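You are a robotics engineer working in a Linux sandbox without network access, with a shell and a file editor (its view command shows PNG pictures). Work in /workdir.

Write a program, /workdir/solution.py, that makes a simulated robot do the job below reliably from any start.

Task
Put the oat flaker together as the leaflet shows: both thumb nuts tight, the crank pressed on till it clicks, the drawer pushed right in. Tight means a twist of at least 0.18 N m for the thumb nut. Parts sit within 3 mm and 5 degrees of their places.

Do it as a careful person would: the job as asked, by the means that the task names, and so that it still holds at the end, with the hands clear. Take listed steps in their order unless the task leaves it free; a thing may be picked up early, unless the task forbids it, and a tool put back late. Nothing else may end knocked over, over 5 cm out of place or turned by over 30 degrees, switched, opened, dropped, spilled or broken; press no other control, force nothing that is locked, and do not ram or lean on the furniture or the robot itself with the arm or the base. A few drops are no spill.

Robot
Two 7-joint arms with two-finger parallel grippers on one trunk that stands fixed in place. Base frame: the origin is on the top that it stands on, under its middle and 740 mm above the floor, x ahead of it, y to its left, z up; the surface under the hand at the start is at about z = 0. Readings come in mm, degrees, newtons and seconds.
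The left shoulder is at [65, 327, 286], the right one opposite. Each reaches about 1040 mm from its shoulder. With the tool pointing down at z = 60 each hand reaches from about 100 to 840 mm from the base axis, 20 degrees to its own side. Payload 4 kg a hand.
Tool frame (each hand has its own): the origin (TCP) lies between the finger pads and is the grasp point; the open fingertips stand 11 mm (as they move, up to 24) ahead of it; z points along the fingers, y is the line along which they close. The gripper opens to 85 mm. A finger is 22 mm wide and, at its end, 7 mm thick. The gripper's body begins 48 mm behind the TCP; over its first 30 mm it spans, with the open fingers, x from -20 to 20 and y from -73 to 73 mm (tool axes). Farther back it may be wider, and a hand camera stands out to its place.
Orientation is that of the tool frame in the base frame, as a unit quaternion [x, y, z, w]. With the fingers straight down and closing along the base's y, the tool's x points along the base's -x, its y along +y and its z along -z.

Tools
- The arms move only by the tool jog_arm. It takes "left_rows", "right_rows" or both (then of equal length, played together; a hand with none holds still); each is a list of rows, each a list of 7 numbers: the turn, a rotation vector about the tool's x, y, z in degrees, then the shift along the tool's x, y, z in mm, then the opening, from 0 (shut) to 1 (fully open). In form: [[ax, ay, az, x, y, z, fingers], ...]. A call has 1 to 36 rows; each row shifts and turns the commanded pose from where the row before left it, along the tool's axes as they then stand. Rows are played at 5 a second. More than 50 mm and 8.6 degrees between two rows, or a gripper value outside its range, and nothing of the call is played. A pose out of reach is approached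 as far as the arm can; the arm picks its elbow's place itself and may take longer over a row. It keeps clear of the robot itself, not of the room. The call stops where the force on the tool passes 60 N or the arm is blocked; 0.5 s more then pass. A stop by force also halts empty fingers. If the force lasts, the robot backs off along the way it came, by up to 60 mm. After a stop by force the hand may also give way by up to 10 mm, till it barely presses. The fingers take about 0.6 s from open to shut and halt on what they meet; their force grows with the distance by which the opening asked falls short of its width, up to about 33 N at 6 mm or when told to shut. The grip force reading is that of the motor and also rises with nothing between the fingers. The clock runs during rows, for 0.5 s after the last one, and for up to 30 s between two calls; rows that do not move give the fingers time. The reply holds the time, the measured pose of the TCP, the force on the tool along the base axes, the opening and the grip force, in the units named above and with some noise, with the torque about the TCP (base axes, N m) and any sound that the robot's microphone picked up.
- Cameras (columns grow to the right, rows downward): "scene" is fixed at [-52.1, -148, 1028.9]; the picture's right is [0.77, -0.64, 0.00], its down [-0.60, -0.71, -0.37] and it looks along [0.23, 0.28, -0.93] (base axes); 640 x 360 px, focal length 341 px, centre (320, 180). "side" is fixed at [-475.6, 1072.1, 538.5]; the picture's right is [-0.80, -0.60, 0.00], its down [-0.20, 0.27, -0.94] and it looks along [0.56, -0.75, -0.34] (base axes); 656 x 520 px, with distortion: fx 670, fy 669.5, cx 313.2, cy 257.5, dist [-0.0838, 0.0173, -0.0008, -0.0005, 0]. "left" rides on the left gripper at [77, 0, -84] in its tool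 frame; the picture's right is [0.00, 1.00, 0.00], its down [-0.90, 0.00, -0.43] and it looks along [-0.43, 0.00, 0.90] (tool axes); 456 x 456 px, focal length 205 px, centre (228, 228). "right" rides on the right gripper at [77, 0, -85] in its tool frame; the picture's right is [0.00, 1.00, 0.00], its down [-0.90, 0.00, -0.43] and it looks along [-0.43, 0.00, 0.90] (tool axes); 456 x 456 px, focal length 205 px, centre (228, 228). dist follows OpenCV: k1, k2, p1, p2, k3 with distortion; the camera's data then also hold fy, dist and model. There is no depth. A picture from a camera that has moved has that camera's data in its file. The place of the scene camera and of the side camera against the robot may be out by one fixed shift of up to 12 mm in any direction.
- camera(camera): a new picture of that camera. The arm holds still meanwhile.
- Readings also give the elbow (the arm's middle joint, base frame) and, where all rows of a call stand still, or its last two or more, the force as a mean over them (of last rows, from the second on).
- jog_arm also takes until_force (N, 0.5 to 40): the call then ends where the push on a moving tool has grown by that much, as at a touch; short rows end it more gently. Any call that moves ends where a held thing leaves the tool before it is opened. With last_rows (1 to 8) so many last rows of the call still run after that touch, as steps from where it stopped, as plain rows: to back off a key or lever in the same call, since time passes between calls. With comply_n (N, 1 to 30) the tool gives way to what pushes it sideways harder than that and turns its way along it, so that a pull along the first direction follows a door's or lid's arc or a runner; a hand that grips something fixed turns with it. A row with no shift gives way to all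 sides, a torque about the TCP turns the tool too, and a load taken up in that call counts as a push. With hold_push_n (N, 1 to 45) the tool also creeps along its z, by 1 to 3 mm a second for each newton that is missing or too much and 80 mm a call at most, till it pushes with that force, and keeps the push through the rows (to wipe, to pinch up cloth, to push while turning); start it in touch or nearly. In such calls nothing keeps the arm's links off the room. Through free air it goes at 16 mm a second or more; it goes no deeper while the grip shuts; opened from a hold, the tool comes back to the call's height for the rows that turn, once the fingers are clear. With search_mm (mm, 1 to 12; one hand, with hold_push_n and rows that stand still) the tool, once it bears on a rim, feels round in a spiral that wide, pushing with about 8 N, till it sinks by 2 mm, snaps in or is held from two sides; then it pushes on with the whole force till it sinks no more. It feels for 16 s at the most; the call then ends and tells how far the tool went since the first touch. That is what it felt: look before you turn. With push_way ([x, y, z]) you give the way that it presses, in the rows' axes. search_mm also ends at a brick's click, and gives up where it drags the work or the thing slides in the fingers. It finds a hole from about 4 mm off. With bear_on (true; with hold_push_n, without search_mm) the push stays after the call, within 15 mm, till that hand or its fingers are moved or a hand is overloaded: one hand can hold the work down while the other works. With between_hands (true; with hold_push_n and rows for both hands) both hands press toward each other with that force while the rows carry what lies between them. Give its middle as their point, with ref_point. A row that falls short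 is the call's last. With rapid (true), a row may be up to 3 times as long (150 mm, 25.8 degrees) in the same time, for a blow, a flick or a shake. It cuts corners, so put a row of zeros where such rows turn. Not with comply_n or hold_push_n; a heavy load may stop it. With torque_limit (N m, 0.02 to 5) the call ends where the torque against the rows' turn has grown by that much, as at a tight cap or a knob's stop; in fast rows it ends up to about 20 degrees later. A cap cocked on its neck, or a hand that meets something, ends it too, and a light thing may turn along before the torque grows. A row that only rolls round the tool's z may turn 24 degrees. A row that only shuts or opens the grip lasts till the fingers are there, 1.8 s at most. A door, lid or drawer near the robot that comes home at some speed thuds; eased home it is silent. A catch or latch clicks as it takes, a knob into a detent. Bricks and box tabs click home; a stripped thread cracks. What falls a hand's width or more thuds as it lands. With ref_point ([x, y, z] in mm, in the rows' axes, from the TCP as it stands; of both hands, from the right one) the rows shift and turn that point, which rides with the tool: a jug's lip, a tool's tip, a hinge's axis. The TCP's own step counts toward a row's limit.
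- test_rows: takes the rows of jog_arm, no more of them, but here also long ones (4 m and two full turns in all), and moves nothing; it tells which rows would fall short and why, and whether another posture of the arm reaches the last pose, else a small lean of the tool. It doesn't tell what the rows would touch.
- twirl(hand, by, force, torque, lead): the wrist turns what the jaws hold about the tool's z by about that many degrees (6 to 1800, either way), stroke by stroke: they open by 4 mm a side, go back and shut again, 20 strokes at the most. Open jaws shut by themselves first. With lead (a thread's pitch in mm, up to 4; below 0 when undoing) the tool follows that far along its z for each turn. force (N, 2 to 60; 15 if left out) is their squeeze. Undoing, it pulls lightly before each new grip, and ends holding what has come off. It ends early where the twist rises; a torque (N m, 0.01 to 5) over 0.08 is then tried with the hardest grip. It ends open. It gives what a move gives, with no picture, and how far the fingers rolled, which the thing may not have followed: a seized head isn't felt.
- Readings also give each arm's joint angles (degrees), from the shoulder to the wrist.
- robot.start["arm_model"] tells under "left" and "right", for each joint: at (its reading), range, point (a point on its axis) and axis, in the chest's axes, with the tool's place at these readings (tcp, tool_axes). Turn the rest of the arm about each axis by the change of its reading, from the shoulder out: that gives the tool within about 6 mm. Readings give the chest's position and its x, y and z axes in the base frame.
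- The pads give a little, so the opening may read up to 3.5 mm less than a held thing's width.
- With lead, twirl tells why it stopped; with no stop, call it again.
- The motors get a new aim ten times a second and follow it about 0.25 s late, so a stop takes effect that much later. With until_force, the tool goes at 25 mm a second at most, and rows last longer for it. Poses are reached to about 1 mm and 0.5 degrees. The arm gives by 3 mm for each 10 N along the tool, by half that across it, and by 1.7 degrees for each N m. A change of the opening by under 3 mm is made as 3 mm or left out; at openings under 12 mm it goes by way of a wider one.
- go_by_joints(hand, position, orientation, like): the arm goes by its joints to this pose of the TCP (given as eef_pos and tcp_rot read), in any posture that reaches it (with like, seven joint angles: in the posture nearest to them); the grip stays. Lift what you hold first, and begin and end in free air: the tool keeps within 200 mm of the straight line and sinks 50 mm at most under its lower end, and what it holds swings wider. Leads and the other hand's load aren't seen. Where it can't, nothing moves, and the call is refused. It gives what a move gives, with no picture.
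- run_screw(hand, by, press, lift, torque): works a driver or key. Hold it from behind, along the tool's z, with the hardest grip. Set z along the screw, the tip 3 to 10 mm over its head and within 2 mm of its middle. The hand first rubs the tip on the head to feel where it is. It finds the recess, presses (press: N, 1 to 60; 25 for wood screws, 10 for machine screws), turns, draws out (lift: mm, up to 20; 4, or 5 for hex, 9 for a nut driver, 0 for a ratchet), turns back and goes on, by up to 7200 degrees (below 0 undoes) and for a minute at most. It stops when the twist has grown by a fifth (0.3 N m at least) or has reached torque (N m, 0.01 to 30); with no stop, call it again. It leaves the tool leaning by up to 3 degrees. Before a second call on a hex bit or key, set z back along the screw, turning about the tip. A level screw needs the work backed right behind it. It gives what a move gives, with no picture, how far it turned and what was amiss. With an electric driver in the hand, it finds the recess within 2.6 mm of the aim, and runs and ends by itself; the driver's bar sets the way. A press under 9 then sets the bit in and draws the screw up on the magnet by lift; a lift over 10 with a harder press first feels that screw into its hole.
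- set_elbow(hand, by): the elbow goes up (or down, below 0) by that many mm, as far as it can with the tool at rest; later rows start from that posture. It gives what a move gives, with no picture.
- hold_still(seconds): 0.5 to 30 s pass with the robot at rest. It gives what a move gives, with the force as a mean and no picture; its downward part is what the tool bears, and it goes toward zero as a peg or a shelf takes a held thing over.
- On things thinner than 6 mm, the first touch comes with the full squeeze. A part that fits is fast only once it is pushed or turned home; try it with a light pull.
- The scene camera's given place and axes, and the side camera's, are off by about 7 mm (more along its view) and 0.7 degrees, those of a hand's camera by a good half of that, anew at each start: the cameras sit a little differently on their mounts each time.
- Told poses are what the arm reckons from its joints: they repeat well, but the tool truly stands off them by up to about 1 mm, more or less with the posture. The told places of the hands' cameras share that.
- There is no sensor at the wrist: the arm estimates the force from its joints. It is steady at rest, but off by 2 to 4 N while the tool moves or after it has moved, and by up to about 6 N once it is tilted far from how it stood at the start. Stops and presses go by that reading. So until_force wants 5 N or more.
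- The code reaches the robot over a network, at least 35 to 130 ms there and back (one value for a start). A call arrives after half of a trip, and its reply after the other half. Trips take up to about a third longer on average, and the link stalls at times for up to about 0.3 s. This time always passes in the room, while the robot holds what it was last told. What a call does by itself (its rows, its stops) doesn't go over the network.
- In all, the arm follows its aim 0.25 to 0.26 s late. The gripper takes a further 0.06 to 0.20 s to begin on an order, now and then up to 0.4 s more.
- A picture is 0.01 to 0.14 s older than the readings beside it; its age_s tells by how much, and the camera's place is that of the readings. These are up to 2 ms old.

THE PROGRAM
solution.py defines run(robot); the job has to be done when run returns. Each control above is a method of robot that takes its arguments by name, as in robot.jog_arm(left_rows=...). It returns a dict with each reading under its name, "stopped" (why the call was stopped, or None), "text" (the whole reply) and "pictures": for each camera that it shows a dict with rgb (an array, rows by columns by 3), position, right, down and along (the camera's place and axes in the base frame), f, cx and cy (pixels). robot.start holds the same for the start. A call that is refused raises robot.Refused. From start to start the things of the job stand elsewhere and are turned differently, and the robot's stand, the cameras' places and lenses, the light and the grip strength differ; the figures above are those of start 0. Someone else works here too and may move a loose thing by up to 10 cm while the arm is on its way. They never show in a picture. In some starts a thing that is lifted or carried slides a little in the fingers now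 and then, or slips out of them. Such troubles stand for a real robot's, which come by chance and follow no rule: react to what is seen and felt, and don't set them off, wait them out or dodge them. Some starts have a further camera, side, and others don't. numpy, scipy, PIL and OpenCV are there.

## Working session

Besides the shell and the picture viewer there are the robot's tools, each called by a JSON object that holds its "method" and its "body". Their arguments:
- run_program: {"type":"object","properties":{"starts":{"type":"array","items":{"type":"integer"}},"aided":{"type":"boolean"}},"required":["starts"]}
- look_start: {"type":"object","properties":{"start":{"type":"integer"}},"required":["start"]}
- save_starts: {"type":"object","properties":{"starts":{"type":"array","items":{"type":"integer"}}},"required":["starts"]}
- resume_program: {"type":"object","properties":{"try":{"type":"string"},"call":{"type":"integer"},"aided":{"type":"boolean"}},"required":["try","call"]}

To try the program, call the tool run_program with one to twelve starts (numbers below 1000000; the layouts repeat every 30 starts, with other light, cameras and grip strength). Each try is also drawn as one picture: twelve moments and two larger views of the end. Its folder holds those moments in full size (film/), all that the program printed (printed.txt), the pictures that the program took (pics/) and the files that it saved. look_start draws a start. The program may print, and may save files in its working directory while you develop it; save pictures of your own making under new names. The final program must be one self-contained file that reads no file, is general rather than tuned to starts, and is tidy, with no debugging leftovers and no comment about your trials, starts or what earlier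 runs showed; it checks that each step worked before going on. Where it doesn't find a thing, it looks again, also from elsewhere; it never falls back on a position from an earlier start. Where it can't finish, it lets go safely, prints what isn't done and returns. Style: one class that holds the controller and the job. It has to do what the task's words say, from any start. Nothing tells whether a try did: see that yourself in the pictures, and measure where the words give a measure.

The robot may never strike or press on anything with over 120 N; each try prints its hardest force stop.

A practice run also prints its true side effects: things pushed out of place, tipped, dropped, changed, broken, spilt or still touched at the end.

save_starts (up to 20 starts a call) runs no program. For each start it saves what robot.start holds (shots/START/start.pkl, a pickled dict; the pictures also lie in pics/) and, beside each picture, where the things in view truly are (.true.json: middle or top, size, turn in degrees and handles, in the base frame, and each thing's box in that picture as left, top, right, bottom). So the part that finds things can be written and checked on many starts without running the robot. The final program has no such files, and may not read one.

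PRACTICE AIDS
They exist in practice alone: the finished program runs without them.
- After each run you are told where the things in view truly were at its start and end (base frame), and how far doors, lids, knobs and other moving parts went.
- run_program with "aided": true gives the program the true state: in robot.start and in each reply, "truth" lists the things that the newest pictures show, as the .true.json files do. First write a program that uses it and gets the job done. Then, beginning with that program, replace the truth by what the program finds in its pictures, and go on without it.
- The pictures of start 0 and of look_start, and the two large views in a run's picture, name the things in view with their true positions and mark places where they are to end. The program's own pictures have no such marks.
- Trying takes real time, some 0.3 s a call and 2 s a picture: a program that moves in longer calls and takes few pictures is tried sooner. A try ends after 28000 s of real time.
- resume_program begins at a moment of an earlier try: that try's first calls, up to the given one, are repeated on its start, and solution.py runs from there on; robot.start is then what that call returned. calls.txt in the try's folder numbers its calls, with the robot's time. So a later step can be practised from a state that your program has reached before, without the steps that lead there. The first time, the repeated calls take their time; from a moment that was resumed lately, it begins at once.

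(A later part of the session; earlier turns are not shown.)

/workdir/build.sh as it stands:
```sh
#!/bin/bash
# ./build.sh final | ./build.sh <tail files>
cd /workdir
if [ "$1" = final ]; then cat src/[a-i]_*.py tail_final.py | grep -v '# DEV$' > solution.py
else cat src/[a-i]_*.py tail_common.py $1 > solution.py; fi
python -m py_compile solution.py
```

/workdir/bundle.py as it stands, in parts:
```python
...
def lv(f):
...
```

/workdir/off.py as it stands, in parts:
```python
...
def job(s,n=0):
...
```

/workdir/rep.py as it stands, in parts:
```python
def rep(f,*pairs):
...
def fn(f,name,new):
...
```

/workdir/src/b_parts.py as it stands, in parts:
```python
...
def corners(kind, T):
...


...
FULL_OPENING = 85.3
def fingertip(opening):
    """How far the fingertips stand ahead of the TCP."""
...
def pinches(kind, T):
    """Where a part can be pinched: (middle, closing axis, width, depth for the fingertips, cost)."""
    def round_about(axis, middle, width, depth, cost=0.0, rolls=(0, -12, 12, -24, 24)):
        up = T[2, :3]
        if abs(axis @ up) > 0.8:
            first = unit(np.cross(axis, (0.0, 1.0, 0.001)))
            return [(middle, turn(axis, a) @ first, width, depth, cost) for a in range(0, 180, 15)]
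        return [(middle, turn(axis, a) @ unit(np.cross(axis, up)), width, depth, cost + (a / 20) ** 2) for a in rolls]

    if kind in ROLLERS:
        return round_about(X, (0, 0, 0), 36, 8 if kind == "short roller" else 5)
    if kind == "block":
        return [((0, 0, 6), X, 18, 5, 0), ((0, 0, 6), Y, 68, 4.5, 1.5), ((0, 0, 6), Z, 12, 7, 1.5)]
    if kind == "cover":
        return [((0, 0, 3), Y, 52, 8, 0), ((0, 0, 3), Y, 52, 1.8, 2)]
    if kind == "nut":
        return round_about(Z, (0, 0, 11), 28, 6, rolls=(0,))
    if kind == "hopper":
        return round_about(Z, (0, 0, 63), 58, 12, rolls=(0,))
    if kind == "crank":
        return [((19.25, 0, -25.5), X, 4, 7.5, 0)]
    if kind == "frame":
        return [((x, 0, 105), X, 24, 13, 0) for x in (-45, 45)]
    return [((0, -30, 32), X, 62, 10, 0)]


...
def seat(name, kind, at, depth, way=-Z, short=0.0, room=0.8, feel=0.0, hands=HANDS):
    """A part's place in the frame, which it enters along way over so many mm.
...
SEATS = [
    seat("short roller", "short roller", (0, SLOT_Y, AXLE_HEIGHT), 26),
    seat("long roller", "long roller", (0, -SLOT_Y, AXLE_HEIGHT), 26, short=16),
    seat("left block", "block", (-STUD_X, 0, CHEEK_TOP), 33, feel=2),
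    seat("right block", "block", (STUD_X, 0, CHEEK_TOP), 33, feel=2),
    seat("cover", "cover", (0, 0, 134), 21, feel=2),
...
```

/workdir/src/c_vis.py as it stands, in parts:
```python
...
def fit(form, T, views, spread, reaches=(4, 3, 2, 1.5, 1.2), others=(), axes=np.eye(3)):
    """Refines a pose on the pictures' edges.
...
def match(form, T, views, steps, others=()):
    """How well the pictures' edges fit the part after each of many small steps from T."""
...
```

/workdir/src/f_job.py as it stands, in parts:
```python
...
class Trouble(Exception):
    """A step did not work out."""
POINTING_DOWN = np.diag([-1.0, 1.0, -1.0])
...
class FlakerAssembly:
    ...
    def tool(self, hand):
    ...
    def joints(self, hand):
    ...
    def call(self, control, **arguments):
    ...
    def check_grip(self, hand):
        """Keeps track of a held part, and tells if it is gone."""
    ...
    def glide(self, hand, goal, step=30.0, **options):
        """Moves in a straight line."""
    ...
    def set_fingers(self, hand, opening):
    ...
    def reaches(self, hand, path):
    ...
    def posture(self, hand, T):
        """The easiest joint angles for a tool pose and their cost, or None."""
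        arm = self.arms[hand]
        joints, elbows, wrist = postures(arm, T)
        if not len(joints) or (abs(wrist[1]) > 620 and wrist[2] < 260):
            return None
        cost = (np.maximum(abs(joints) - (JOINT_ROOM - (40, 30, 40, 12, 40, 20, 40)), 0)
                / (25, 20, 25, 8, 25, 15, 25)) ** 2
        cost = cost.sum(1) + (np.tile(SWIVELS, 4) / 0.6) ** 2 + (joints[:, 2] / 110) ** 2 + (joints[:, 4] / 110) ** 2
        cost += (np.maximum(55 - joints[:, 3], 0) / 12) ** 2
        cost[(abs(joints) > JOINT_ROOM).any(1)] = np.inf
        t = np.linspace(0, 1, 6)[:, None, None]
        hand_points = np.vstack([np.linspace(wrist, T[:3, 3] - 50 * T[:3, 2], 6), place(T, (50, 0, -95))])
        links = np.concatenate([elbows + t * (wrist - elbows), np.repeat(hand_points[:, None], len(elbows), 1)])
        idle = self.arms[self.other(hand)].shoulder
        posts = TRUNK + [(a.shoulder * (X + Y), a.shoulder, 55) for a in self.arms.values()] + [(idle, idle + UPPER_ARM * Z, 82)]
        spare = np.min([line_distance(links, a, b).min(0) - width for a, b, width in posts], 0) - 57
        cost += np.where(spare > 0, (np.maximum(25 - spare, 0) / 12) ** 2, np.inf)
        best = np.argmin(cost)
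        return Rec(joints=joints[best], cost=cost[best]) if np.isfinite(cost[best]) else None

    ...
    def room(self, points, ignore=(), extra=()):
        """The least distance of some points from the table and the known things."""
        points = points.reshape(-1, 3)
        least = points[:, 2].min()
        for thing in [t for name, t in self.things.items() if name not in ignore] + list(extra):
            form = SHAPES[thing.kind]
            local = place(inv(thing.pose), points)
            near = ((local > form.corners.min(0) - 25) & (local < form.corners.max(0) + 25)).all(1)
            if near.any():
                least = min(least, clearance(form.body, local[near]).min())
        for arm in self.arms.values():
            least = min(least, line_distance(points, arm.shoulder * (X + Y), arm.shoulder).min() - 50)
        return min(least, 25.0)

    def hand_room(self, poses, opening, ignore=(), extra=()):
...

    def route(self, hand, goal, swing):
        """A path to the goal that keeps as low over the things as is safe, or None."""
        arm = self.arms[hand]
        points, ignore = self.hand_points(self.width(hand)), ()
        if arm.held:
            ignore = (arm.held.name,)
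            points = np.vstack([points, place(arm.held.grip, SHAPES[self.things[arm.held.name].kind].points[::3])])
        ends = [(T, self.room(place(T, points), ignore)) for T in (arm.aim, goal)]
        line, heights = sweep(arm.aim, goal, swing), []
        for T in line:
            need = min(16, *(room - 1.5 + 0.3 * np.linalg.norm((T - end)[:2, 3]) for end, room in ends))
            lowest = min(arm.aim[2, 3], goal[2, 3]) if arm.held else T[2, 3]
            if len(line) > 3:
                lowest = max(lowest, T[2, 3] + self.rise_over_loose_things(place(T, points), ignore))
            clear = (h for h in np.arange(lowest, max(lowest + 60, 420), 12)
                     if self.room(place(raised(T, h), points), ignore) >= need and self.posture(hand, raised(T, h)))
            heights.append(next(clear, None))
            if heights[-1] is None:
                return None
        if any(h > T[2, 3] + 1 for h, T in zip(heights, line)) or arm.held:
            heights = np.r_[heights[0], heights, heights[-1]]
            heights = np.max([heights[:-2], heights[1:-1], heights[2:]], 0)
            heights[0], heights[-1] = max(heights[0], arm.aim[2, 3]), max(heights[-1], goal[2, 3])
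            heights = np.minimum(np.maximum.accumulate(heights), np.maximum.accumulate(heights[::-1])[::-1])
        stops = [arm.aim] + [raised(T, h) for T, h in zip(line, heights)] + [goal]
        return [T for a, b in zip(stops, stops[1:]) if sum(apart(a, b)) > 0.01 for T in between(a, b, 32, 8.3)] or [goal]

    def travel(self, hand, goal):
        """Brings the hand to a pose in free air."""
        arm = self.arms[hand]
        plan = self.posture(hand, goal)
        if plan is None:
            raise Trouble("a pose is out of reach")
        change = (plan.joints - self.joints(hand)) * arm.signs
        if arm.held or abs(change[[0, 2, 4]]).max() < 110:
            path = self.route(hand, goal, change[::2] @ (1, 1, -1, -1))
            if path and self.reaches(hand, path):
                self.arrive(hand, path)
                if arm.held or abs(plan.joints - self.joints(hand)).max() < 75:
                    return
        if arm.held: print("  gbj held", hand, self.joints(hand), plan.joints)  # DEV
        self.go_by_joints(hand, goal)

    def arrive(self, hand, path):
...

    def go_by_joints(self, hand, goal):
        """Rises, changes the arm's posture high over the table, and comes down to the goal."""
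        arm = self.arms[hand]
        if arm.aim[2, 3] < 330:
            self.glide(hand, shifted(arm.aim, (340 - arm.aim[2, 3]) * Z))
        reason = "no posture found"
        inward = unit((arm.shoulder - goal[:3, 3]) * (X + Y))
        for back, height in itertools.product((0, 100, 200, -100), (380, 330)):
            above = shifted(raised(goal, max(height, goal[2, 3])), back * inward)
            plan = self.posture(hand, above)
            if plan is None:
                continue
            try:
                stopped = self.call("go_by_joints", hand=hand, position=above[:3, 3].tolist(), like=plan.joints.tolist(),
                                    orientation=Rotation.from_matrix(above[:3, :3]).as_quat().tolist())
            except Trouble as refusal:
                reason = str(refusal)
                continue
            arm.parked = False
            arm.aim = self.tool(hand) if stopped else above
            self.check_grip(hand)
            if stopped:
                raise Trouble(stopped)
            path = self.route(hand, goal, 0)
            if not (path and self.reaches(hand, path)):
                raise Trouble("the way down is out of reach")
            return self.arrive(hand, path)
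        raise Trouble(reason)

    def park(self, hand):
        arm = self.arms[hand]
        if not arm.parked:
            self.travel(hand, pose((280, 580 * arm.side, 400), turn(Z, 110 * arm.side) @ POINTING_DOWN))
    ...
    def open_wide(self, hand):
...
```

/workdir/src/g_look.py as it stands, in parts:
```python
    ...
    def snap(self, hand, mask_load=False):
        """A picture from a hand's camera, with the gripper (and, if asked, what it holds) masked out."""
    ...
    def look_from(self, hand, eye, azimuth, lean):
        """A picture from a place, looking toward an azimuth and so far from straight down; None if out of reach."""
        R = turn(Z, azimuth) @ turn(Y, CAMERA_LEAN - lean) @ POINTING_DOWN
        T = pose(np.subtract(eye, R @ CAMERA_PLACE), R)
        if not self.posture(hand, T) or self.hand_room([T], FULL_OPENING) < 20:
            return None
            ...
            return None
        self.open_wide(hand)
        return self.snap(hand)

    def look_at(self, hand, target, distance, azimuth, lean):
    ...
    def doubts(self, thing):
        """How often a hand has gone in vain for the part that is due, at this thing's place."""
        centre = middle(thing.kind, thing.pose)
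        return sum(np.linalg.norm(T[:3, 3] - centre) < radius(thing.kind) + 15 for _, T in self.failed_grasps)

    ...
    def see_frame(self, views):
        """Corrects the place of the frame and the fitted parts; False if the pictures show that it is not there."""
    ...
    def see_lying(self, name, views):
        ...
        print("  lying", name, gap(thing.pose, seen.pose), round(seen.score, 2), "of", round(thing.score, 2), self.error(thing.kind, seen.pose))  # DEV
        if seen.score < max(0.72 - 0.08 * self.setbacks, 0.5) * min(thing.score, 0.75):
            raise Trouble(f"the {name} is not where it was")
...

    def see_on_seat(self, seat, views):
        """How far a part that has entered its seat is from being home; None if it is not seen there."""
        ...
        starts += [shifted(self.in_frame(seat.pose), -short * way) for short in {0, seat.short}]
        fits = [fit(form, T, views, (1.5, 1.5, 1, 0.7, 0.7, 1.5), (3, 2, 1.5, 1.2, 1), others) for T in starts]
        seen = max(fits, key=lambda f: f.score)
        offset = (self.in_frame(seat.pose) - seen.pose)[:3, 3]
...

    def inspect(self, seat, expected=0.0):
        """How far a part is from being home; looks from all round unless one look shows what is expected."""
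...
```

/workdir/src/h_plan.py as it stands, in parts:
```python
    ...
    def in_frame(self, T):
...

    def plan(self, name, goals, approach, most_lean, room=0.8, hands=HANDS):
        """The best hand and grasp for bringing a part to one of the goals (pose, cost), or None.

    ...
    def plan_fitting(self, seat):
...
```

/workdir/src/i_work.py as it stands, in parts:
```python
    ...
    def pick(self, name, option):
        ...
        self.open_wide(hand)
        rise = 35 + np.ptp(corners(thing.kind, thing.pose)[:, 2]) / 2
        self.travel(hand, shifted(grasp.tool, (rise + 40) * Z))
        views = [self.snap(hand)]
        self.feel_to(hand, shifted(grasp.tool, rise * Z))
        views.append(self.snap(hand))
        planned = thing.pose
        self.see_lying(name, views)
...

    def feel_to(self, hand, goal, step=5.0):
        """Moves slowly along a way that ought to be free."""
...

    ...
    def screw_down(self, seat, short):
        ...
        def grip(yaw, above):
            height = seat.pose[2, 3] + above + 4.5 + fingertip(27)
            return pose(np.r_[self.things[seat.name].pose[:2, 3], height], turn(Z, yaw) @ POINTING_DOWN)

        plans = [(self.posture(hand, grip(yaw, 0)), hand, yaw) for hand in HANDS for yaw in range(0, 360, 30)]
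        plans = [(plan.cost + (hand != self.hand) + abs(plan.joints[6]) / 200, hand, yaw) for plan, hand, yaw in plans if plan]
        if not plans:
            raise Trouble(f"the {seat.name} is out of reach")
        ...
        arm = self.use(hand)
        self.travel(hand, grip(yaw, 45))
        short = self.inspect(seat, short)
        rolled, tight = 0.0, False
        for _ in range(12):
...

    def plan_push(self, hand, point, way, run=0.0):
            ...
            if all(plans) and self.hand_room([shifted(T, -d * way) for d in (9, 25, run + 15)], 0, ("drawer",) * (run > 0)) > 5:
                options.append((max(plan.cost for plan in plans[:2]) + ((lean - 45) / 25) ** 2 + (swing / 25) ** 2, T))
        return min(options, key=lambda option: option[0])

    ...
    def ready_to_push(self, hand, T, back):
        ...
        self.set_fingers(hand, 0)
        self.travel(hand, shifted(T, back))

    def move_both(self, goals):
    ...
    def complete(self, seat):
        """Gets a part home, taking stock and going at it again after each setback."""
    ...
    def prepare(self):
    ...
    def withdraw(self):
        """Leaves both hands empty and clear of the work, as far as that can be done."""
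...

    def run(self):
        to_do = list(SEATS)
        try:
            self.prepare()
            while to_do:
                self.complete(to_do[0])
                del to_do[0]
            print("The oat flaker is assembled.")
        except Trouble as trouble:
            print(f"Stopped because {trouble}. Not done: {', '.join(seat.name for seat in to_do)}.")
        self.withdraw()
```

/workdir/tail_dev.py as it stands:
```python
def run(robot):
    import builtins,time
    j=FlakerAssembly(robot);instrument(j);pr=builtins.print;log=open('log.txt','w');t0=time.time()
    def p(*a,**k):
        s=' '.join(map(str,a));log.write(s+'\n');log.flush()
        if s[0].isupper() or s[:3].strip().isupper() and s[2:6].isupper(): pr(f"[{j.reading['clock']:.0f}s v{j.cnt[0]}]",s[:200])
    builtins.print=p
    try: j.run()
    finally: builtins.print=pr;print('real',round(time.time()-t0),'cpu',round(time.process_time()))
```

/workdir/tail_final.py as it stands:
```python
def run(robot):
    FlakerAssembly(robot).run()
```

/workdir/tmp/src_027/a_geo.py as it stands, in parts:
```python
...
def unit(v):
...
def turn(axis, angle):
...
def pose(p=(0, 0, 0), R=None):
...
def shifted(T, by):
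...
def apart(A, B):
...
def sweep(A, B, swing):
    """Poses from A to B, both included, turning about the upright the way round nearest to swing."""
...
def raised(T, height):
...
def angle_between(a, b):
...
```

```bash
cd /workdir; python - <<'E'
from rep import *
rep('f','arm.shoulder * (X + Y), arm.shoulder).min() - 50)','arm.shoulder * (X + Y), arm.shoulder).min() - 60)',
'''        cost += (np.maximum(55 - joints[:, 3], 0) / 12) ** 2
''','''        cost += (np.maximum(55 - joints[:, 3], 0) / 12) ** 2 + (max(40 - wrist[0], 0) / 80) ** 2
''',
'''    def route(self, hand, goal, swing):
        """A path to the goal that keeps as low over the things as is safe, or None."""
        arm = self.arms[hand]
''','''    def route(self, hand, start, goal, swing=0.0):
        """A path to the goal that keeps as low over the things as is safe, or None."""
        arm = self.arms[hand]
''',
'for T in (arm.aim, goal)]','for T in (start, goal)]','sweep(arm.aim, goal, swing)','sweep(start, goal, swing)',
'lowest = min(arm.aim[2, 3], goal[2, 3])','lowest = min(start[2, 3], goal[2, 3])','max(heights[0], arm.aim[2, 3])','max(heights[0], start[2, 3])',
'stops = [arm.aim] + [raised','stops = [start] + [raised','self.route(hand, goal, change[::2]','self.route(hand, arm.aim, goal, change[::2]')
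fn('f','go_by_joints','''
    def go_by_joints(self, hand, goal):
        """Rises, changes the arm's posture high over the table, and comes down to the goal."""
        arm = self.arms[hand]
        if arm.aim[2, 3] < 330:
            self.glide(hand, shifted(arm.aim, (340 - arm.aim[2, 3]) * Z))
        reason = "there is no way to a pose"
        into_the_open = unit(np.subtract((400, 150 * arm.side, goal[2, 3]), goal[:3, 3]))
        upright = turn(unit(np.cross(goal[:3, 2], -Z)), angle_between(goal[:3, 2], -Z)) @ goal[:3, :3]
        for R, back, height in itertools.product((goal[:3, :3], upright), (0, 100, 200), (380, 330)):
            above = pose(raised(goal, max(height, goal[2, 3]))[:3, 3] + back * into_the_open, R)
            plan = self.posture(hand, above)
            path = plan and self.route(hand, above, goal)
            if not path:
                continue
            try:
                stopped = self.call("go_by_joints", hand=hand, position=above[:3, 3].tolist(), like=plan.joints.tolist(),
                                    orientation=Rotation.from_matrix(R).as_quat().tolist())
            except Trouble as refusal:
                reason = str(refusal)
                print("  refused", reason)  # DEV
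                continue
            arm.parked = False
            arm.aim = self.tool(hand) if stopped else above
            self.check_grip(hand)
            if stopped:
                raise Trouble(stopped)
            if not self.reaches(hand, path):
                raise Trouble("the way down is out of reach")
            return self.arrive(hand, path)
        raise Trouble(reason)
''')
rep('b','''        return [((0, 0, 3), Y, 52, 8, 0), ((0, 0, 3), Y, 52, 1.8, 2)]
''','''        return [((0, 0, 3), Y, 52, 8, 0), ((0, 0, 3), Y, 52, 1.8, 2)] + [((x, 0, 3), Y, 52, 6, 2) for x in (-24, 24)]
''')
rep('i','''        self.open_wide(hand)
        rise = 35 + np.ptp(corners(thing.kind, thing.pose)[:, 2]) / 2
''','''        rise = 35 + np.ptp(corners(thing.kind, thing.pose)[:, 2]) / 2
        if self.hand_room([shifted(grasp.tool, rise * Z)], FULL_OPENING) > 5:
            self.open_wide(hand)
        else:
            self.set_fingers(hand, grasp.opening)
''',
'''            height = seat.pose[2, 3] + above + 4.5 + fingertip(27)
            return pose(np.r_[self.things[seat.name].pose[:2, 3], height], turn(Z, yaw) @ POINTING_DOWN)
''','''            return pose(self.in_frame(seat.pose)[:3, 3] + (above + 4.5 + fingertip(27)) * Z, turn(Z, yaw) @ POINTING_DOWN)
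''',
'''        short = self.inspect(seat, short)
        rolled''','''        self.open_wide(hand)
        self.see_frame([self.snap(hand)])
        rolled''')
rep('g','max(0.72 - 0.08 * self.setbacks, 0.5)','max(0.94 - 0.12 * self.doubts(thing), 0.5)')
E
export OMP_NUM_THREADS=1 OPENBLAS_NUM_THREADS=1; python t4.py 1 20 7 19 > tmp/o1 & python t4.py 22 23 27 0 > tmp/o2; wait; cat tmp/o1 tmp/o2
cat > t14.py <<'E'
# single-view seat inspections offline
from off import *
import re,builtins
def at(run,ns):
    vs=[lv(f'/workdir/runs/{run}/v{n:03d}.pkl') for n in ns];j=job(int(run.split('start')[1])%30);d=vs[-1][2]
    j.things=vs[-1][1];j.fitted=d['fitted'];j.hand=d['hand'];j.error=lambda k,T:''
    return j,[v[0] for v in vs]
if __name__=='__main__':
  res={}
  for run in sorted(glob.glob('runs/032*')):
    prev=0
    for l in open(run+'/log.txt'):
        m=re.match(r'  seat (.*?) \[(.*?)\] ([\d.]+) (\d+) \[v(\d+)\]',l)
        if m and int(m[4])<400 and m[1] not in('crank','drawer'):
            j,vs=at(run[5:],[int(m[5])]);q=next(q for q in SEATS if q.name==m[1]);pr=print;builtins.print=lambda *a:None
            j.see_frame(vs);s=j.see_on_seat(q,vs);builtins.print=pr
            old=-float(m[2].split()[2]);res.setdefault(q.kind,[]).append((old,s,j.things[q.name].score))
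  for k,v in res.items():
    f=lambda s:9 if s is None else min(abs(s),abs(s-7.5)) if k=='nut' else abs(s)
    print(k,len(v),'old',np.sort([f(a[0]) for a in v])[::-1][:6],'new',np.sort([f(a[1]) for a in v])[::-1][:6],'score',np.sort([a[2] for a in v])[:3])
E
python t14.py
```

```text
1 cover:l9.4/-45 drawer:[r6.0/-36@369,-185]r0.3/0 0.9 NO 2.0 12s
20 SHIFT [ 0.  0. 18.] 2.7 2.3 1.0 5s
7 drawer:[r2.1/-20@469,-145]r0.2/0 1.0 1.5 1.1 6s
19 drawer:[r2.9/-20@409,-165]r0.2/0 0.9 3.6 1.4 7s
22 SHIFT [15.  0. -9.] cover:r4.8/-20 drawer:[l6.5/-30@505,-249]r0.4/0 1.7 4.4 2.1 7s
23 cover:r4.6/-20 drawer:[r4.1/-30@389,-145]r0.3/0 0.9 NO 2.2 7s
27 SHIFT [ 30. -30.  27.] drawer:[l2.3/10@405,-49]r0.2/0 0.8 5.7 1.9 9s
0 cover:l5.1/-30 0.4 3.5 1.5 4s
short roller 10 old [1.8  1.18 1.14 0.72 0.47 0.29] new [1.8  1.18 1.14 0.72 0.47 0.29] score [0.58 0.63 0.65]
long roller 10 old [1.03 0.83 0.73 0.73 0.69 0.61] new [1.03 0.83 0.73 0.73 0.69 0.61] score [0.6  0.6  0.63]
block 20 old [1.09 0.97 0.84 0.65 0.65 0.62] new [1.09 0.97 0.84 0.65 0.65 0.62] score [0.67 0.69 0.79]
cover 9 old [1.75 0.79 0.61 0.48 0.48 0.45] new [1.75 0.79 0.61 0.48 0.48 0.45] score [0.73 0.75 0.77]
nut 62 old [3.74 3.68 3.45 3.21 3.2  3.05] new [3.74 3.68 3.45 3.21 3.2  3.05] score [0.57 0.59 0.62]
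hopper 9 old [0.93 0.63 0.6  0.59 0.58 0.52] new [0.93 0.63 0.6  0.59 0.58 0.52] score [0.56 0.65 0.71]
```

```bash
cd /workdir && python - <<'E'
from rep import *
rep('g','''        fits = [fit(form, T, views, (1.5, 1.5, 1, 0.7, 0.7, 1.5), (3, 2, 1.5, 1.2, 1), others) for T in starts]
''','''        play = 0.07 if seat.kind == "nut" else 1.5
        fits = [fit(form, T, views, (play, play, 1, 0.7, 0.7, 1.5), (3, 2, 1.5, 1.2, 1), others) for T in starts]
''')
E
python t14.py | grep nut; cat > t13.py <<'E'
from off import *
j=job(1,4);o=j.plan_fitting(SEATS[4]);print(o.cost,o.grasp.opening,o.grasp.tool,o.grasp.relative[:3,3],j.hand_room([o.grasp.tool],o.grasp.opening))
E
python t13.py
```

```text
nut 62 old [3.74 3.68 3.45 3.21 3.2  3.05] new [1.21 1.04 1.02 1.   0.98 0.93] score [0.5  0.57 0.57]
9.445857937015447 74 [[  0.07   0.99  -0.07 173.22]
 [  0.7   -0.1   -0.7  361.66]
 [ -0.71   0.    -0.71  37.38]
 [  0.     0.     0.     1.  ]] [-30.82  -0.    19.38] 5.565913828711501
```

```bash
cd /workdir && cat runs/03[2]*/log.txt runs/029*/log.txt | grep sound | cut -c1-80 | sort | uniq -c; python - <<'E'
from rep import *
import glob
for f in glob.glob('src/*.py'):
    s=open(f).read();open(f,'w').write(s.replace('failed_grasps','failed_poses'))
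rep('h','''                cost += sum(3.0 for h, T in self.failed_poses if h == hand and max(apart(T, grasp.tool)) < 12)
''','''                cost += self.misgivings(hand, grasp.tool)
''',
'''    def plan(self, name''','''    def misgivings(self, hand, T):
        """A cost for trying a tool pose that has failed before."""
        return sum(3.0 for h, failed in self.failed_poses if h == hand and max(apart(failed, T)) < 12)

    def plan(self, name''')
rep('i','''        plans = [(plan.cost + (hand != self.hand) + abs(plan.joints[6]) / 200, hand, yaw) for plan, hand, yaw in plans if plan]
''','''        plans = [(plan.cost + (hand != self.hand) + abs(plan.joints[6]) / 200 + self.misgivings(hand, grip(yaw, 0)), hand, yaw)
                 for plan, hand, yaw in plans if plan]
''',
'''        self.travel(hand, grip(yaw, 45))
''','''        self.go_near(hand, grip(yaw, 0), 45 * Z)
''',
'''                options.append((max(plan.cost for plan in plans[:2]) + ((lean - 45) / 25) ** 2 + (swing / 25) ** 2, T))
''','''                cost = max(plan.cost for plan in plans[:2]) + ((lean - 45) / 25) ** 2 + (swing / 25) ** 2
                options.append((cost + self.misgivings(hand, T), T))
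''',
'''        self.travel(hand, shifted(T, back))
''','''        self.go_near(hand, T, back)
''',
'''    def feel_to(self''','''    def go_near(self, hand, T, offset):
        """Travels to a place some way off a working pose, which is noted as failed if that does not work."""
        self.failed_poses.append((hand, T))
        self.travel(hand, shifted(T, offset))
        self.failed_poses.pop()

    def feel_to(self''')
fn('i','run','''
    def run(self):
        done = set()
        try:
            self.prepare()
            for seat in SEATS + [seat for seat in SEATS if seat.kind == "hopper"]:  # it sits loose, so look once more
                done.discard(seat.name)
                self.complete(seat)
                done.add(seat.name)
            print("The oat flaker is assembled.")
        except Trouble as trouble:
            print(f"Stopped because {trouble}. Not done: {', '.join(s.name for s in SEATS if s.name not in done)}.")
        self.withdraw()
''')
E
./build.sh tail_dev.py
```

```text
     12   sound ['heard: snap'] snap
      1   sound ['heard: thud'] thud
```

{"method": "run_program", "body": {"starts": [121,117,93,94,95,96,98,99,74,75], "aided": true}}

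```text
start 121: the program ran to its end; ended at 1783 s after 724 calls; force stops 0; side effects: none; picture: runs/034_start121/film.png
truly, at the start (base frame, mm): oat flaker frame middle [263.0, 30.0, 78.0], turned -101.0 degrees; short roller middle [291.0, 328.0, 28.0], turned -6.0 degrees; long roller middle [230.0, 320.0, 28.0], turned -6.0 degrees; bearing block middle [173.0, 217.0, 23.0], turned -96.0 degrees; bearing block middle [378.0, 171.0, 15.0], turned -149.0 degrees; roller cover middle [170.0, 331.0, 21.0], turned -96.0 degrees; oat hopper middle [217.0, -121.0, 39.0], turned -94.0 degrees; oat drawer middle [169.0, -414.0, 31.0], turned 175.0 degrees; thumb nut middle [174.0, -304.0, 17.0], turned -95.0 degrees; thumb nut middle [234.0, -310.0, 17.0], turned -95.0 degrees; flaker crank middle [270.0, -426.0, 19.0], turned -100.0 degrees; oat flaker leaflet middle [526.0, 158.0, 133.0], turned -92.0 degrees; hopper board middle [227.0, -384.0, 9.0], turned -95.0 degrees; roller board middle [228.0, 290.0, 16.0], turned -96.0 degrees
truly, at the end (base frame, mm): oat flaker frame middle [263.0, 30.0, 78.0], turned -101.0 degrees; short roller middle [301.0, 22.0, 100.0], turned -11.0 degrees; long roller middle [263.0, 17.0, 100.0], turned 169.0 degrees; bearing block middle [276.0, -14.0, 119.0], turned -101.0 degrees; bearing block middle [291.0, 68.0, 119.0], turned -100.0 degrees; roller cover middle [283.0, 27.0, 137.0], turned 79.0 degrees; oat hopper middle [283.0, 27.0, 171.0], turned -101.0 degrees; oat drawer middle [271.0, 28.0, 37.0], turned -101.0 degrees; thumb nut middle [275.0, -15.0, 148.0], turned -89.0 degrees; thumb nut middle [291.0, 68.0, 148.0], turned -120.0 degrees; flaker crank middle [246.0, -62.0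, 70.0], turned -11.0 degrees; dish cloth middle [103.0, 794.0, 162.0], its own corners [[27.0, 865.0, 161.0], [28.0, 861.0, 163.0], [179.0, 859.0, 162.0], [178.0, 860.0, 161.0]], 52% lying open; hopper board middle [229.0, -385.0, 9.0], turned -96.0 degrees
truly, parts that move: arepa press lid turns from 0 (shut) to 110 (open) degrees: 110 at the start, 110 to 110 on the way, 110 at the end
[444s v59] Setback with the left nut: the left nut slipped out of the fingers
[501s v65] Setback with the left nut: the left nut slipped out of the fingers
[977s v92] Setback with the right nut: there is no way to take hold of the right nut
[1448s v118] Setback with the drawer: the drawer slipped out of the fingers
[1503s v124] Setback with the drawer: the drawer slipped out of the fingers
[1606s v133] Setback with the drawer: the drawer slipped out of the fingers
[1762s v150] The oat flaker is assembled.
real 4938 cpu 211

start 117: the program ran to its end; ended at 1448 s after 924 calls; force stops 0; side effects: none; picture: runs/034_start117/film.png
truly, at the start (base frame, mm): oat flaker frame middle [228.0, 260.0, 78.0], turned -110.0 degrees; short roller middle [260.0, 540.0, 28.0], turned -7.0 degrees; long roller middle [199.0, 533.0, 28.0], turned -7.0 degrees; bearing block middle [194.0, 95.0, 15.0], turned 115.0 degrees; bearing block middle [284.0, 406.0, 23.0], turned 175.0 degrees; roller cover middle [139.0, 545.0, 21.0], turned -97.0 degrees; oat hopper middle [272.0, 10.0, 39.0], turned 7.0 degrees; oat drawer middle [89.0, -179.0, 31.0], turned 174.0 degrees; thumb nut middle [96.0, -69.0, 17.0], turned -96.0 degrees; thumb nut middle [155.0, -76.0, 17.0], turned -96.0 degrees; flaker crank middle [189.0, -193.0, 19.0], turned -102.0 degrees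; oat flaker leaflet middle [478.0, 336.0, 133.0], turned -91.0 degrees; roller board middle [196.0, 503.0, 16.0], turned -97.0 degrees; dish cloth middle [135.0, 1024.0, 162.0], its own corners [[65.0, 1102.0, 161.0], [66.0, 1098.0, 163.0], [216.0, 1082.0, 162.0], [215.0, 1083.0, 161.0]], 52% lying open; hopper board middle [147.0, -150.0, 9.0], turned -96.0 degrees
truly, at the end (base frame, mm): oat flaker frame middle [260.0, 220.0, 78.0], turned -83.0 degrees; short roller middle [298.0, 223.0, 100.0], turned -173.0 degrees; long roller middle [263.0, 205.0, 100.0], turned 7.0 degrees; bearing block middle [420.0, -40.0, 9.0], turned 60.0 degrees; bearing block middle [284.0, 406.0, 23.0], turned 175.0 degrees; roller cover middle [139.0, 545.0, 21.0], turned -97.0 degrees; oat hopper middle [272.0, 10.0, 39.0], turned 7.0 degrees; oat drawer middle [89.0, -179.0, 31.0], turned 174.0 degrees; thumb nut middle [96.0, -69.0, 17.0], turned -96.0 degrees; thumb nut middle [155.0, -76.0, 17.0], turned -96.0 degrees; flaker crank middle [189.0, -193.0, 19.0], turned -102.0 degrees; roller board middle [196.0, 503.0, 16.0], turned -97.0 degrees; oat flaker leaflet middle [478.0, 336.0, 133.0], turned -91.0 degrees
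[383s v54] Setback with the left block: the left block slipped out of the fingers
[567s v73] Setback with the left block: there is no way to take hold of the left block
[711s v92] Setback with the left block: there is no way to take hold of the left block
[854s v111] Setback with the left block: there is no way to take hold of the left block
[995s v130] Setback with the left block: there is no way to take hold of the left block
[1146s v149] Setback with the left block: there is no way to take hold of the left block
[1286s v168] Setback with the left block: there is no way to take hold of the left block
[1427s v187] Setback with the left block: there is no way to take hold of the left block
[1427s v187] Stopped because the left block could not be fitted. Not done: left block, right block, cover, left nut, right nut, hopper, crank, drawer.
real 3687 cpu 248

start 93: the program ran to its end; ended at 1237 s after 504 calls; force stops 0; side effects: none; picture: runs/034_start93/film.png
truly, at the start (base frame, mm): oat flaker frame middle [300.0, 95.0, 78.0], turned -78.0 degrees; short roller middle [339.0, 383.0, 28.0], turned 0.0 degrees; long roller middle [279.0, 368.0, 28.0], turned 0.0 degrees; bearing block middle [233.0, 259.0, 23.0], turned -90.0 degrees; bearing block middle [454.0, 150.0, 15.0], turned -173.0 degrees; roller cover middle [218.0, 372.0, 21.0], turned -90.0 degrees; oat hopper middle [407.0, -40.0, 39.0], turned 121.0 degrees; oat drawer middle [269.0, -362.0, 31.0], turned -177.0 degrees; thumb nut middle [258.0, -253.0, 17.0], turned -87.0 degrees; thumb nut middle [318.0, -250.0, 17.0], turned -87.0 degrees; flaker crank middle [370.0, -360.0, 19.0], turned -92.0 degrees; oat flaker leaflet middle [587.0, 282.0, 133.0], turned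 -89.0 degrees; roller board middle [280.0, 338.0, 16.0], turned -90.0 degrees; hopper board middle [322.0, -325.0, 9.0], turned -87.0 degrees
truly, at the end (base frame, mm): oat flaker frame middle [300.0, 95.0, 78.0], turned -78.0 degrees; short roller middle [337.0, 103.0, 100.0], turned 12.0 degrees; long roller middle [304.0, 83.0, 100.0], turned -168.0 degrees; bearing block middle [328.0, 58.0, 119.0], turned -78.0 degrees; bearing block middle [311.0, 140.0, 119.0], turned 102.0 degrees; roller cover middle [319.0, 100.0, 137.0], turned -79.0 degrees; oat hopper middle [319.0, 100.0, 171.0], turned 55.0 degrees; oat drawer middle [307.0, 96.0, 37.0], turned -78.0 degrees; thumb nut middle [328.0, 58.0, 148.0], turned -124.0 degrees; thumb nut middle [311.0, 140.0, 148.0], turned 2.0 degrees; flaker crank middle [319.0, 3.0, 70.0], turned 12.0 degrees
[909s v75] Setback with the hopper: the fingers missed the hopper
[1221s v108] The oat flaker is assembled.
real 3721 cpu 101

start 94: the program ran to its end; ended at 1212 s after 479 calls; force stops 0; side effects: none; picture: runs/034_start94/film.png
truly, at the start (base frame, mm): oat flaker frame middle [307.0, 77.0, 78.0], turned -96.0 degrees; short roller middle [387.0, 359.0, 28.0], turned -3.0 degrees; long roller middle [326.0, 348.0, 28.0], turned -3.0 degrees; bearing block middle [244.0, 277.0, 23.0], turned 90.0 degrees; bearing block middle [462.0, 375.0, 15.0], turned 9.0 degrees; roller cover middle [265.0, 356.0, 21.0], turned -93.0 degrees; oat hopper middle [520.0, -60.0, 39.0], turned -65.0 degrees; oat drawer middle [211.0, -362.0, 31.0], turned 177.0 degrees; thumb nut middle [213.0, -252.0, 17.0], turned -93.0 degrees; thumb nut middle [273.0, -255.0, 17.0], turned -93.0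 degrees; flaker crank middle [312.0, -371.0, 19.0], turned -99.0 degrees; oat flaker leaflet middle [602.0, 211.0, 133.0], turned -94.0 degrees; roller board middle [325.0, 318.0, 16.0], turned -93.0 degrees; hopper board middle [268.0, -330.0, 9.0], turned -93.0 degrees
truly, at the end (base frame, mm): oat flaker frame middle [307.0, 78.0, 78.0], turned -96.0 degrees; short roller middle [345.0, 72.0, 100.0], turned -7.0 degrees; long roller middle [308.0, 65.0, 100.0], turned 174.0 degrees; bearing block middle [323.0, 33.0, 119.0], turned 83.0 degrees; bearing block middle [331.0, 117.0, 119.0], turned -97.0 degrees; roller cover middle [328.0, 76.0, 137.0], turned -97.0 degrees; oat hopper middle [327.0, 75.0, 171.0], turned -38.0 degrees; oat drawer middle [315.0, 77.0, 37.0], turned -96.0 degrees; thumb nut middle [322.0, 34.0, 148.0], turned -22.0 degrees; thumb nut middle [332.0, 117.0, 148.0], turned 3.0 degrees; flaker crank middle [297.0, -15.0, 70.0], turned -6.0 degrees
[1196s v101] The oat flaker is assembled.
real 3750 cpu 93

start 95: the program ran to its end; ended at 1187 s after 478 calls; force stops 0; side effects: none; picture: runs/034_start95/film.png
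truly, at the start (base frame, mm): oat flaker frame middle [332.0, 60.0, 78.0], turned -106.0 degrees; short roller middle [371.0, 365.0, 28.0], turned -6.0 degrees; long roller middle [310.0, 357.0, 28.0], turned -6.0 degrees; bearing block middle [253.0, 253.0, 23.0], turned -96.0 degrees; bearing block middle [456.0, 407.0, 15.0], turned -153.0 degrees; roller cover middle [250.0, 367.0, 21.0], turned -96.0 degrees; oat hopper middle [247.0, -483.0, 39.0], turned 13.0 degrees; oat drawer middle [244.0, -369.0, 31.0], turned 180.0 degrees; thumb nut middle [239.0, -259.0, 17.0], turned -90.0 degrees; thumb nut middle [299.0, -259.0, 17.0], turned -90.0 degrees; flaker crank middle [345.0, -372.0, 19.0], turned -95.0 degrees; oat flaker leaflet middle [601.0, 260.0, 133.0], turned -88.0 degrees; roller board middle [308.0, 326.0, 16.0], turned -96.0 degrees; hopper board middle [299.0, -334.0, 9.0], turned -90.0 degrees
truly, at the end (base frame, mm): oat flaker frame middle [332.0, 61.0, 78.0], turned -105.0 degrees; short roller middle [370.0, 51.0, 100.0], turned -16.0 degrees; long roller middle [331.0, 48.0, 100.0], turned 165.0 degrees; bearing block middle [363.0, 96.0, 119.0], turned -105.0 degrees; bearing block middle [340.0, 15.0, 119.0], turned 74.0 degrees; roller cover middle [351.0, 56.0, 137.0], turned -105.0 degrees; oat hopper middle [351.0, 56.0, 171.0], turned 28.0 degrees; oat drawer middle [339.0, 57.0, 37.0], turned -105.0 degrees; thumb nut middle [363.0, 96.0, 148.0], turned 0.0 degrees; thumb nut middle [341.0, 15.0, 148.0], turned -30.0 degrees; flaker crank middle [308.0, -30.0, 70.0], turned -15.0 degrees
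[1171s v100] The oat flaker is assembled.
real 3496 cpu 91

start 96: the program ran to its end; ended at 1125 s after 452 calls; force stops 0; side effects: none; picture: runs/034_start96/film.png
truly, at the start (base frame, mm): oat flaker frame middle [306.0, 125.0, 78.0], turned -101.0 degrees; short roller middle [362.0, 400.0, 28.0], turned 5.0 degrees; long roller middle [304.0, 380.0, 28.0], turned 5.0 degrees; bearing block middle [228.0, 268.0, 23.0], turned 72.0 degrees; bearing block middle [429.0, 503.0, 15.0], turned -68.0 degrees; roller cover middle [242.0, 379.0, 21.0], turned -85.0 degrees; oat hopper middle [551.0, -2.0, 39.0], turned -68.0 degrees; oat drawer middle [295.0, -339.0, 31.0], turned 176.0 degrees; thumb nut middle [297.0, -229.0, 17.0], turned -94.0 degrees; thumb nut middle [356.0, -232.0, 17.0], turned -94.0 degrees; flaker crank middle [395.0, -348.0, 19.0], turned -99.0 degrees; arepa press middle [337.0, 900.0, 180.0], turned -85.0 degrees; arepa press lid middle [506.0, 916.0, 330.0], turned to 110.0 degrees (shut 0.0, open 110.0); dish cloth middle [100.0, 849.0, 162.0], its own corners [[17.0, 911.0, 161.0], [18.0, 907.0, 163.0], [169.0, 921.0, 162.0], [168.0, 923.0, 161.0]], 52% lying open
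truly, at the end (base frame, mm): oat flaker frame middle [306.0, 125.0, 78.0], turned -101.0 degrees; short roller middle [344.0, 117.0, 100.0], turned -11.0 degrees; long roller middle [305.0, 112.0, 100.0], turned 169.0 degrees; bearing block middle [318.0, 79.0, 119.0], turned 78.0 degrees; bearing block middle [335.0, 162.0, 119.0], turned -102.0 degrees; roller cover middle [325.0, 120.0, 137.0], turned -102.0 degrees; oat hopper middle [326.0, 121.0, 171.0], turned -45.0 degrees; oat drawer middle [314.0, 125.0, 37.0], turned -101.0 degrees; thumb nut middle [317.0, 80.0, 148.0], turned -123.0 degrees; thumb nut middle [334.0, 162.0, 148.0], turned -119.0 degrees; flaker crank middle [288.0, 33.0, 70.0], turned -11.0 degrees; arepa press middle [337.0, 900.0, 180.0], turned -85.0 degrees; dish cloth middle [100.0, 849.0, 162.0], its own corners [[17.0, 911.0, 161.0], [18.0, 907.0, 163.0], [169.0, 921.0, 162.0], [168.0, 923.0, 161.0]], 52% lying open; arepa press lid middle [506.0, 916.0, 330.0], turned to 110.0 degrees (shut 0.0, open 110.0)
truly, parts that move: arepa press lid turns from 0 (shut) to 110 (open) degrees: 110 at the start, 110 to 110 on the way, 110 at the end
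[1109s v98] The oat flaker is assembled.
real 3485 cpu 92

start 98: the program ran to its end; ended at 1115 s after 443 calls; force stops 0; side effects: none; picture: runs/034_start98/film.png
truly, at the start (base frame, mm): oat flaker frame middle [326.0, 68.0, 78.0], turned -81.0 degrees; short roller middle [363.0, 379.0, 28.0], turned -1.0 degrees; long roller middle [303.0, 367.0, 28.0], turned -1.0 degrees; bearing block middle [254.0, 259.0, 23.0], turned -91.0 degrees; bearing block middle [234.0, -52.0, 15.0], turned 104.0 degrees; roller cover middle [242.0, 372.0, 21.0], turned -91.0 degrees; oat hopper middle [444.0, -456.0, 39.0], turned -165.0 degrees; oat drawer middle [248.0, -305.0, 31.0], turned 169.0 degrees; thumb nut middle [264.0, -196.0, 17.0], turned -101.0 degrees; thumb nut middle [323.0, -207.0, 17.0], turned -101.0 degrees; flaker crank middle [347.0, -327.0, 19.0], turned -106.0 degrees; oat flaker leaflet middle [546.0, 217.0, 133.0], turned -90.0 degrees; hopper board middle [309.0, -281.0, 9.0], turned -101.0 degrees; roller board middle [303.0, 336.0, 16.0], turned -91.0 degrees
truly, at the end (base frame, mm): oat flaker frame middle [326.0, 68.0, 78.0], turned -81.0 degrees; short roller middle [363.0, 74.0, 100.0], turned 9.0 degrees; long roller middle [329.0, 55.0, 100.0], turned -171.0 degrees; bearing block middle [340.0, 113.0, 119.0], turned -81.0 degrees; bearing block middle [351.0, 30.0, 119.0], turned 99.0 degrees; roller cover middle [345.0, 70.0, 137.0], turned -81.0 degrees; oat hopper middle [345.0, 70.0, 171.0], turned -32.0 degrees; oat drawer middle [333.0, 70.0, 37.0], turned -81.0 degrees; thumb nut middle [339.0, 112.0, 148.0], turned -21.0 degrees; thumb nut middle [352.0, 29.0, 148.0], turned -51.0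 degrees; flaker crank middle [341.0, -24.0, 70.0], turned 9.0 degrees; dish cloth middle [148.0, 839.0, 162.0], its own corners [[70.0, 908.0, 161.0], [70.0, 904.0, 163.0], [222.0, 906.0, 162.0], [221.0, 907.0, 161.0]], 52% lying open; arepa press middle [388.0, 872.0, 180.0], turned -89.0 degrees; arepa press lid middle [558.0, 875.0, 330.0], turned to 110.0 degrees (shut 0.0, open 110.0)
truly, parts that move: arepa press lid turns from 0 (shut) to 110 (open) degrees: 110 at the start, 110 to 110 on the way, 110 at the end
[1101s v98] The oat flaker is assembled.
real 3557 cpu 92

start 99: the program ran to its end; ended at 1161 s after 480 calls; force stops 0; side effects: none; picture: runs/034_start99/film.png
truly, at the start (base frame, mm): oat flaker frame middle [305.0, 98.0, 78.0], turned -102.0 degrees; short roller middle [362.0, 394.0, 28.0], turned -4.0 degrees; long roller middle [301.0, 383.0, 28.0], turned -3.0 degrees; bearing block middle [248.0, 277.0, 23.0], turned -94.0 degrees; bearing block middle [438.0, 195.0, 15.0], turned -176.0 degrees; roller cover middle [240.0, 391.0, 21.0], turned -94.0 degrees; oat hopper middle [437.0, -125.0, 39.0], turned -6.0 degrees; oat drawer middle [228.0, -337.0, 31.0], turned 179.0 degrees; thumb nut middle [224.0, -227.0, 17.0], turned -91.0 degrees; thumb nut middle [284.0, -228.0, 17.0], turned -91.0 degrees; flaker crank middle [329.0, -341.0, 19.0], turned -96.0 degrees; oat flaker leaflet middle [586.0, 210.0, 133.0], turned -93.0 degrees; roller board middle [300.0, 352.0, 16.0], turned -94.0 degrees; hopper board middle [283.0, -303.0, 9.0], turned -91.0 degrees
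truly, at the end (base frame, mm): oat flaker frame middle [305.0, 98.0, 78.0], turned -102.0 degrees; short roller middle [343.0, 89.0, 100.0], turned -12.0 degrees; long roller middle [304.0, 85.0, 100.0], turned 168.0 degrees; bearing block middle [334.0, 136.0, 119.0], turned -100.0 degrees; bearing block middle [316.0, 53.0, 119.0], turned 78.0 degrees; roller cover middle [326.0, 95.0, 137.0], turned -102.0 degrees; oat hopper middle [325.0, 94.0, 171.0], turned 42.0 degrees; oat drawer middle [313.0, 97.0, 37.0], turned -102.0 degrees; thumb nut middle [316.0, 53.0, 148.0], turned -152.0 degrees; thumb nut middle [334.0, 135.0, 148.0], turned -148.0 degrees; flaker crank middle [287.0, 7.0, 70.0], turned -12.0 degrees; arepa press middle [399.0, 891.0, 180.0], turned -91.0 degrees
[906s v75] Setback with the hopper: the hopper is not where it was
[1146s v105] The oat flaker is assembled.
real 3558 cpu 95

start 74: the program ran to its end; ended at 1265 s after 521 calls; force stops 0; side effects: none; picture: runs/034_start74/film.png
truly, at the start (base frame, mm): oat flaker frame middle [287.0, 85.0, 78.0], turned -109.0 degrees; short roller middle [375.0, 354.0, 28.0], turned -3.0 degrees; long roller middle [315.0, 343.0, 28.0], turned -3.0 degrees; bearing block middle [263.0, 236.0, 23.0], turned -93.0 degrees; bearing block middle [468.0, 336.0, 15.0], turned 175.0 degrees; roller cover middle [254.0, 350.0, 21.0], turned -93.0 degrees; oat hopper middle [424.0, -356.0, 39.0], turned -63.0 degrees; oat drawer middle [207.0, -369.0, 31.0], turned 177.0 degrees; thumb nut middle [207.0, -259.0, 17.0], turned -93.0 degrees; thumb nut middle [267.0, -262.0, 17.0], turned -93.0 degrees; flaker crank middle [308.0, -377.0, 19.0], turned -98.0 degrees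; oat flaker leaflet middle [604.0, 210.0, 133.0], turned -93.0 degrees; roller board middle [314.0, 312.0, 16.0], turned -93.0 degrees; hopper board middle [264.0, -337.0, 9.0], turned -93.0 degrees
truly, at the end (base frame, mm): oat flaker frame middle [287.0, 85.0, 78.0], turned -109.0 degrees; short roller middle [323.0, 73.0, 100.0], turned -19.0 degrees; long roller middle [284.0, 73.0, 100.0], turned 161.0 degrees; bearing block middle [293.0, 39.0, 119.0], turned -109.0 degrees; bearing block middle [319.0, 119.0, 119.0], turned 71.0 degrees; roller cover middle [306.0, 80.0, 137.0], turned -109.0 degrees; oat hopper middle [305.0, 79.0, 171.0], turned -52.0 degrees; oat drawer middle [294.0, 82.0, 37.0], turned -109.0 degrees; thumb nut middle [292.0, 39.0, 148.0], turned -16.0 degrees; thumb nut middle [319.0, 119.0, 148.0], turned -2.0 degrees; flaker crank middle [257.0, -3.0, 70.0], turned -19.0 degrees; dish cloth middle [179.0, 835.0, 162.0], its own corners [[105.0, 908.0, 161.0], [106.0, 905.0, 163.0], [256.0, 897.0, 162.0], [256.0, 899.0, 161.0]], 52% lying open; arepa press middle [420.0, 852.0, 180.0], turned -93.0 degrees
[1076s v89] Setback with the drawer: the drawer slipped out of the fingers
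[1249s v109] The oat flaker is assembled.
real 3758 cpu 104

start 75: the program ran to its end; ended at 1121 s after 454 calls; force stops 0; side effects: none; picture: runs/034_start75/film.png
truly, at the start (base frame, mm): oat flaker frame middle [355.0, 121.0, 78.0], turned -95.0 degrees; short roller middle [379.0, 387.0, 28.0], turned -3.0 degrees; long roller middle [318.0, 377.0, 28.0], turned -3.0 degrees; bearing block middle [266.0, 271.0, 23.0], turned -93.0 degrees; bearing block middle [389.0, 272.0, 23.0], turned -107.0 degrees; roller cover middle [257.0, 384.0, 21.0], turned -93.0 degrees; oat hopper middle [380.0, -31.0, 39.0], turned -17.0 degrees; oat drawer middle [200.0, -287.0, 31.0], turned -178.0 degrees; thumb nut middle [191.0, -177.0, 17.0], turned -88.0 degrees; thumb nut middle [251.0, -175.0, 17.0], turned -88.0 degrees; flaker crank middle [301.0, -286.0, 19.0], turned -93.0 degrees; oat flaker leaflet middle [574.0, 226.0, 133.0], turned -96.0 degrees; hopper board middle [254.0, -250.0, 9.0], turned -88.0 degrees; roller board middle [317.0, 346.0, 16.0], turned -93.0 degrees
truly, at the end (base frame, mm): oat flaker frame middle [355.0, 121.0, 78.0], turned -95.0 degrees; short roller middle [394.0, 117.0, 100.0], turned -5.0 degrees; long roller middle [356.0, 108.0, 100.0], turned 175.0 degrees; bearing block middle [379.0, 161.0, 119.0], turned -95.0 degrees; bearing block middle [372.0, 77.0, 119.0], turned -95.0 degrees; roller cover middle [376.0, 120.0, 137.0], turned -95.0 degrees; oat hopper middle [376.0, 120.0, 171.0], turned -25.0 degrees; oat drawer middle [363.0, 119.0, 37.0], turned -94.0 degrees; thumb nut middle [372.0, 78.0, 148.0], turned -163.0 degrees; thumb nut middle [379.0, 161.0, 148.0], turned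 -21.0 degrees; flaker crank middle [348.0, 28.0, 70.0], turned -5.0 degrees
[1106s v98] The oat flaker is assembled.
real 3473 cpu 92
```

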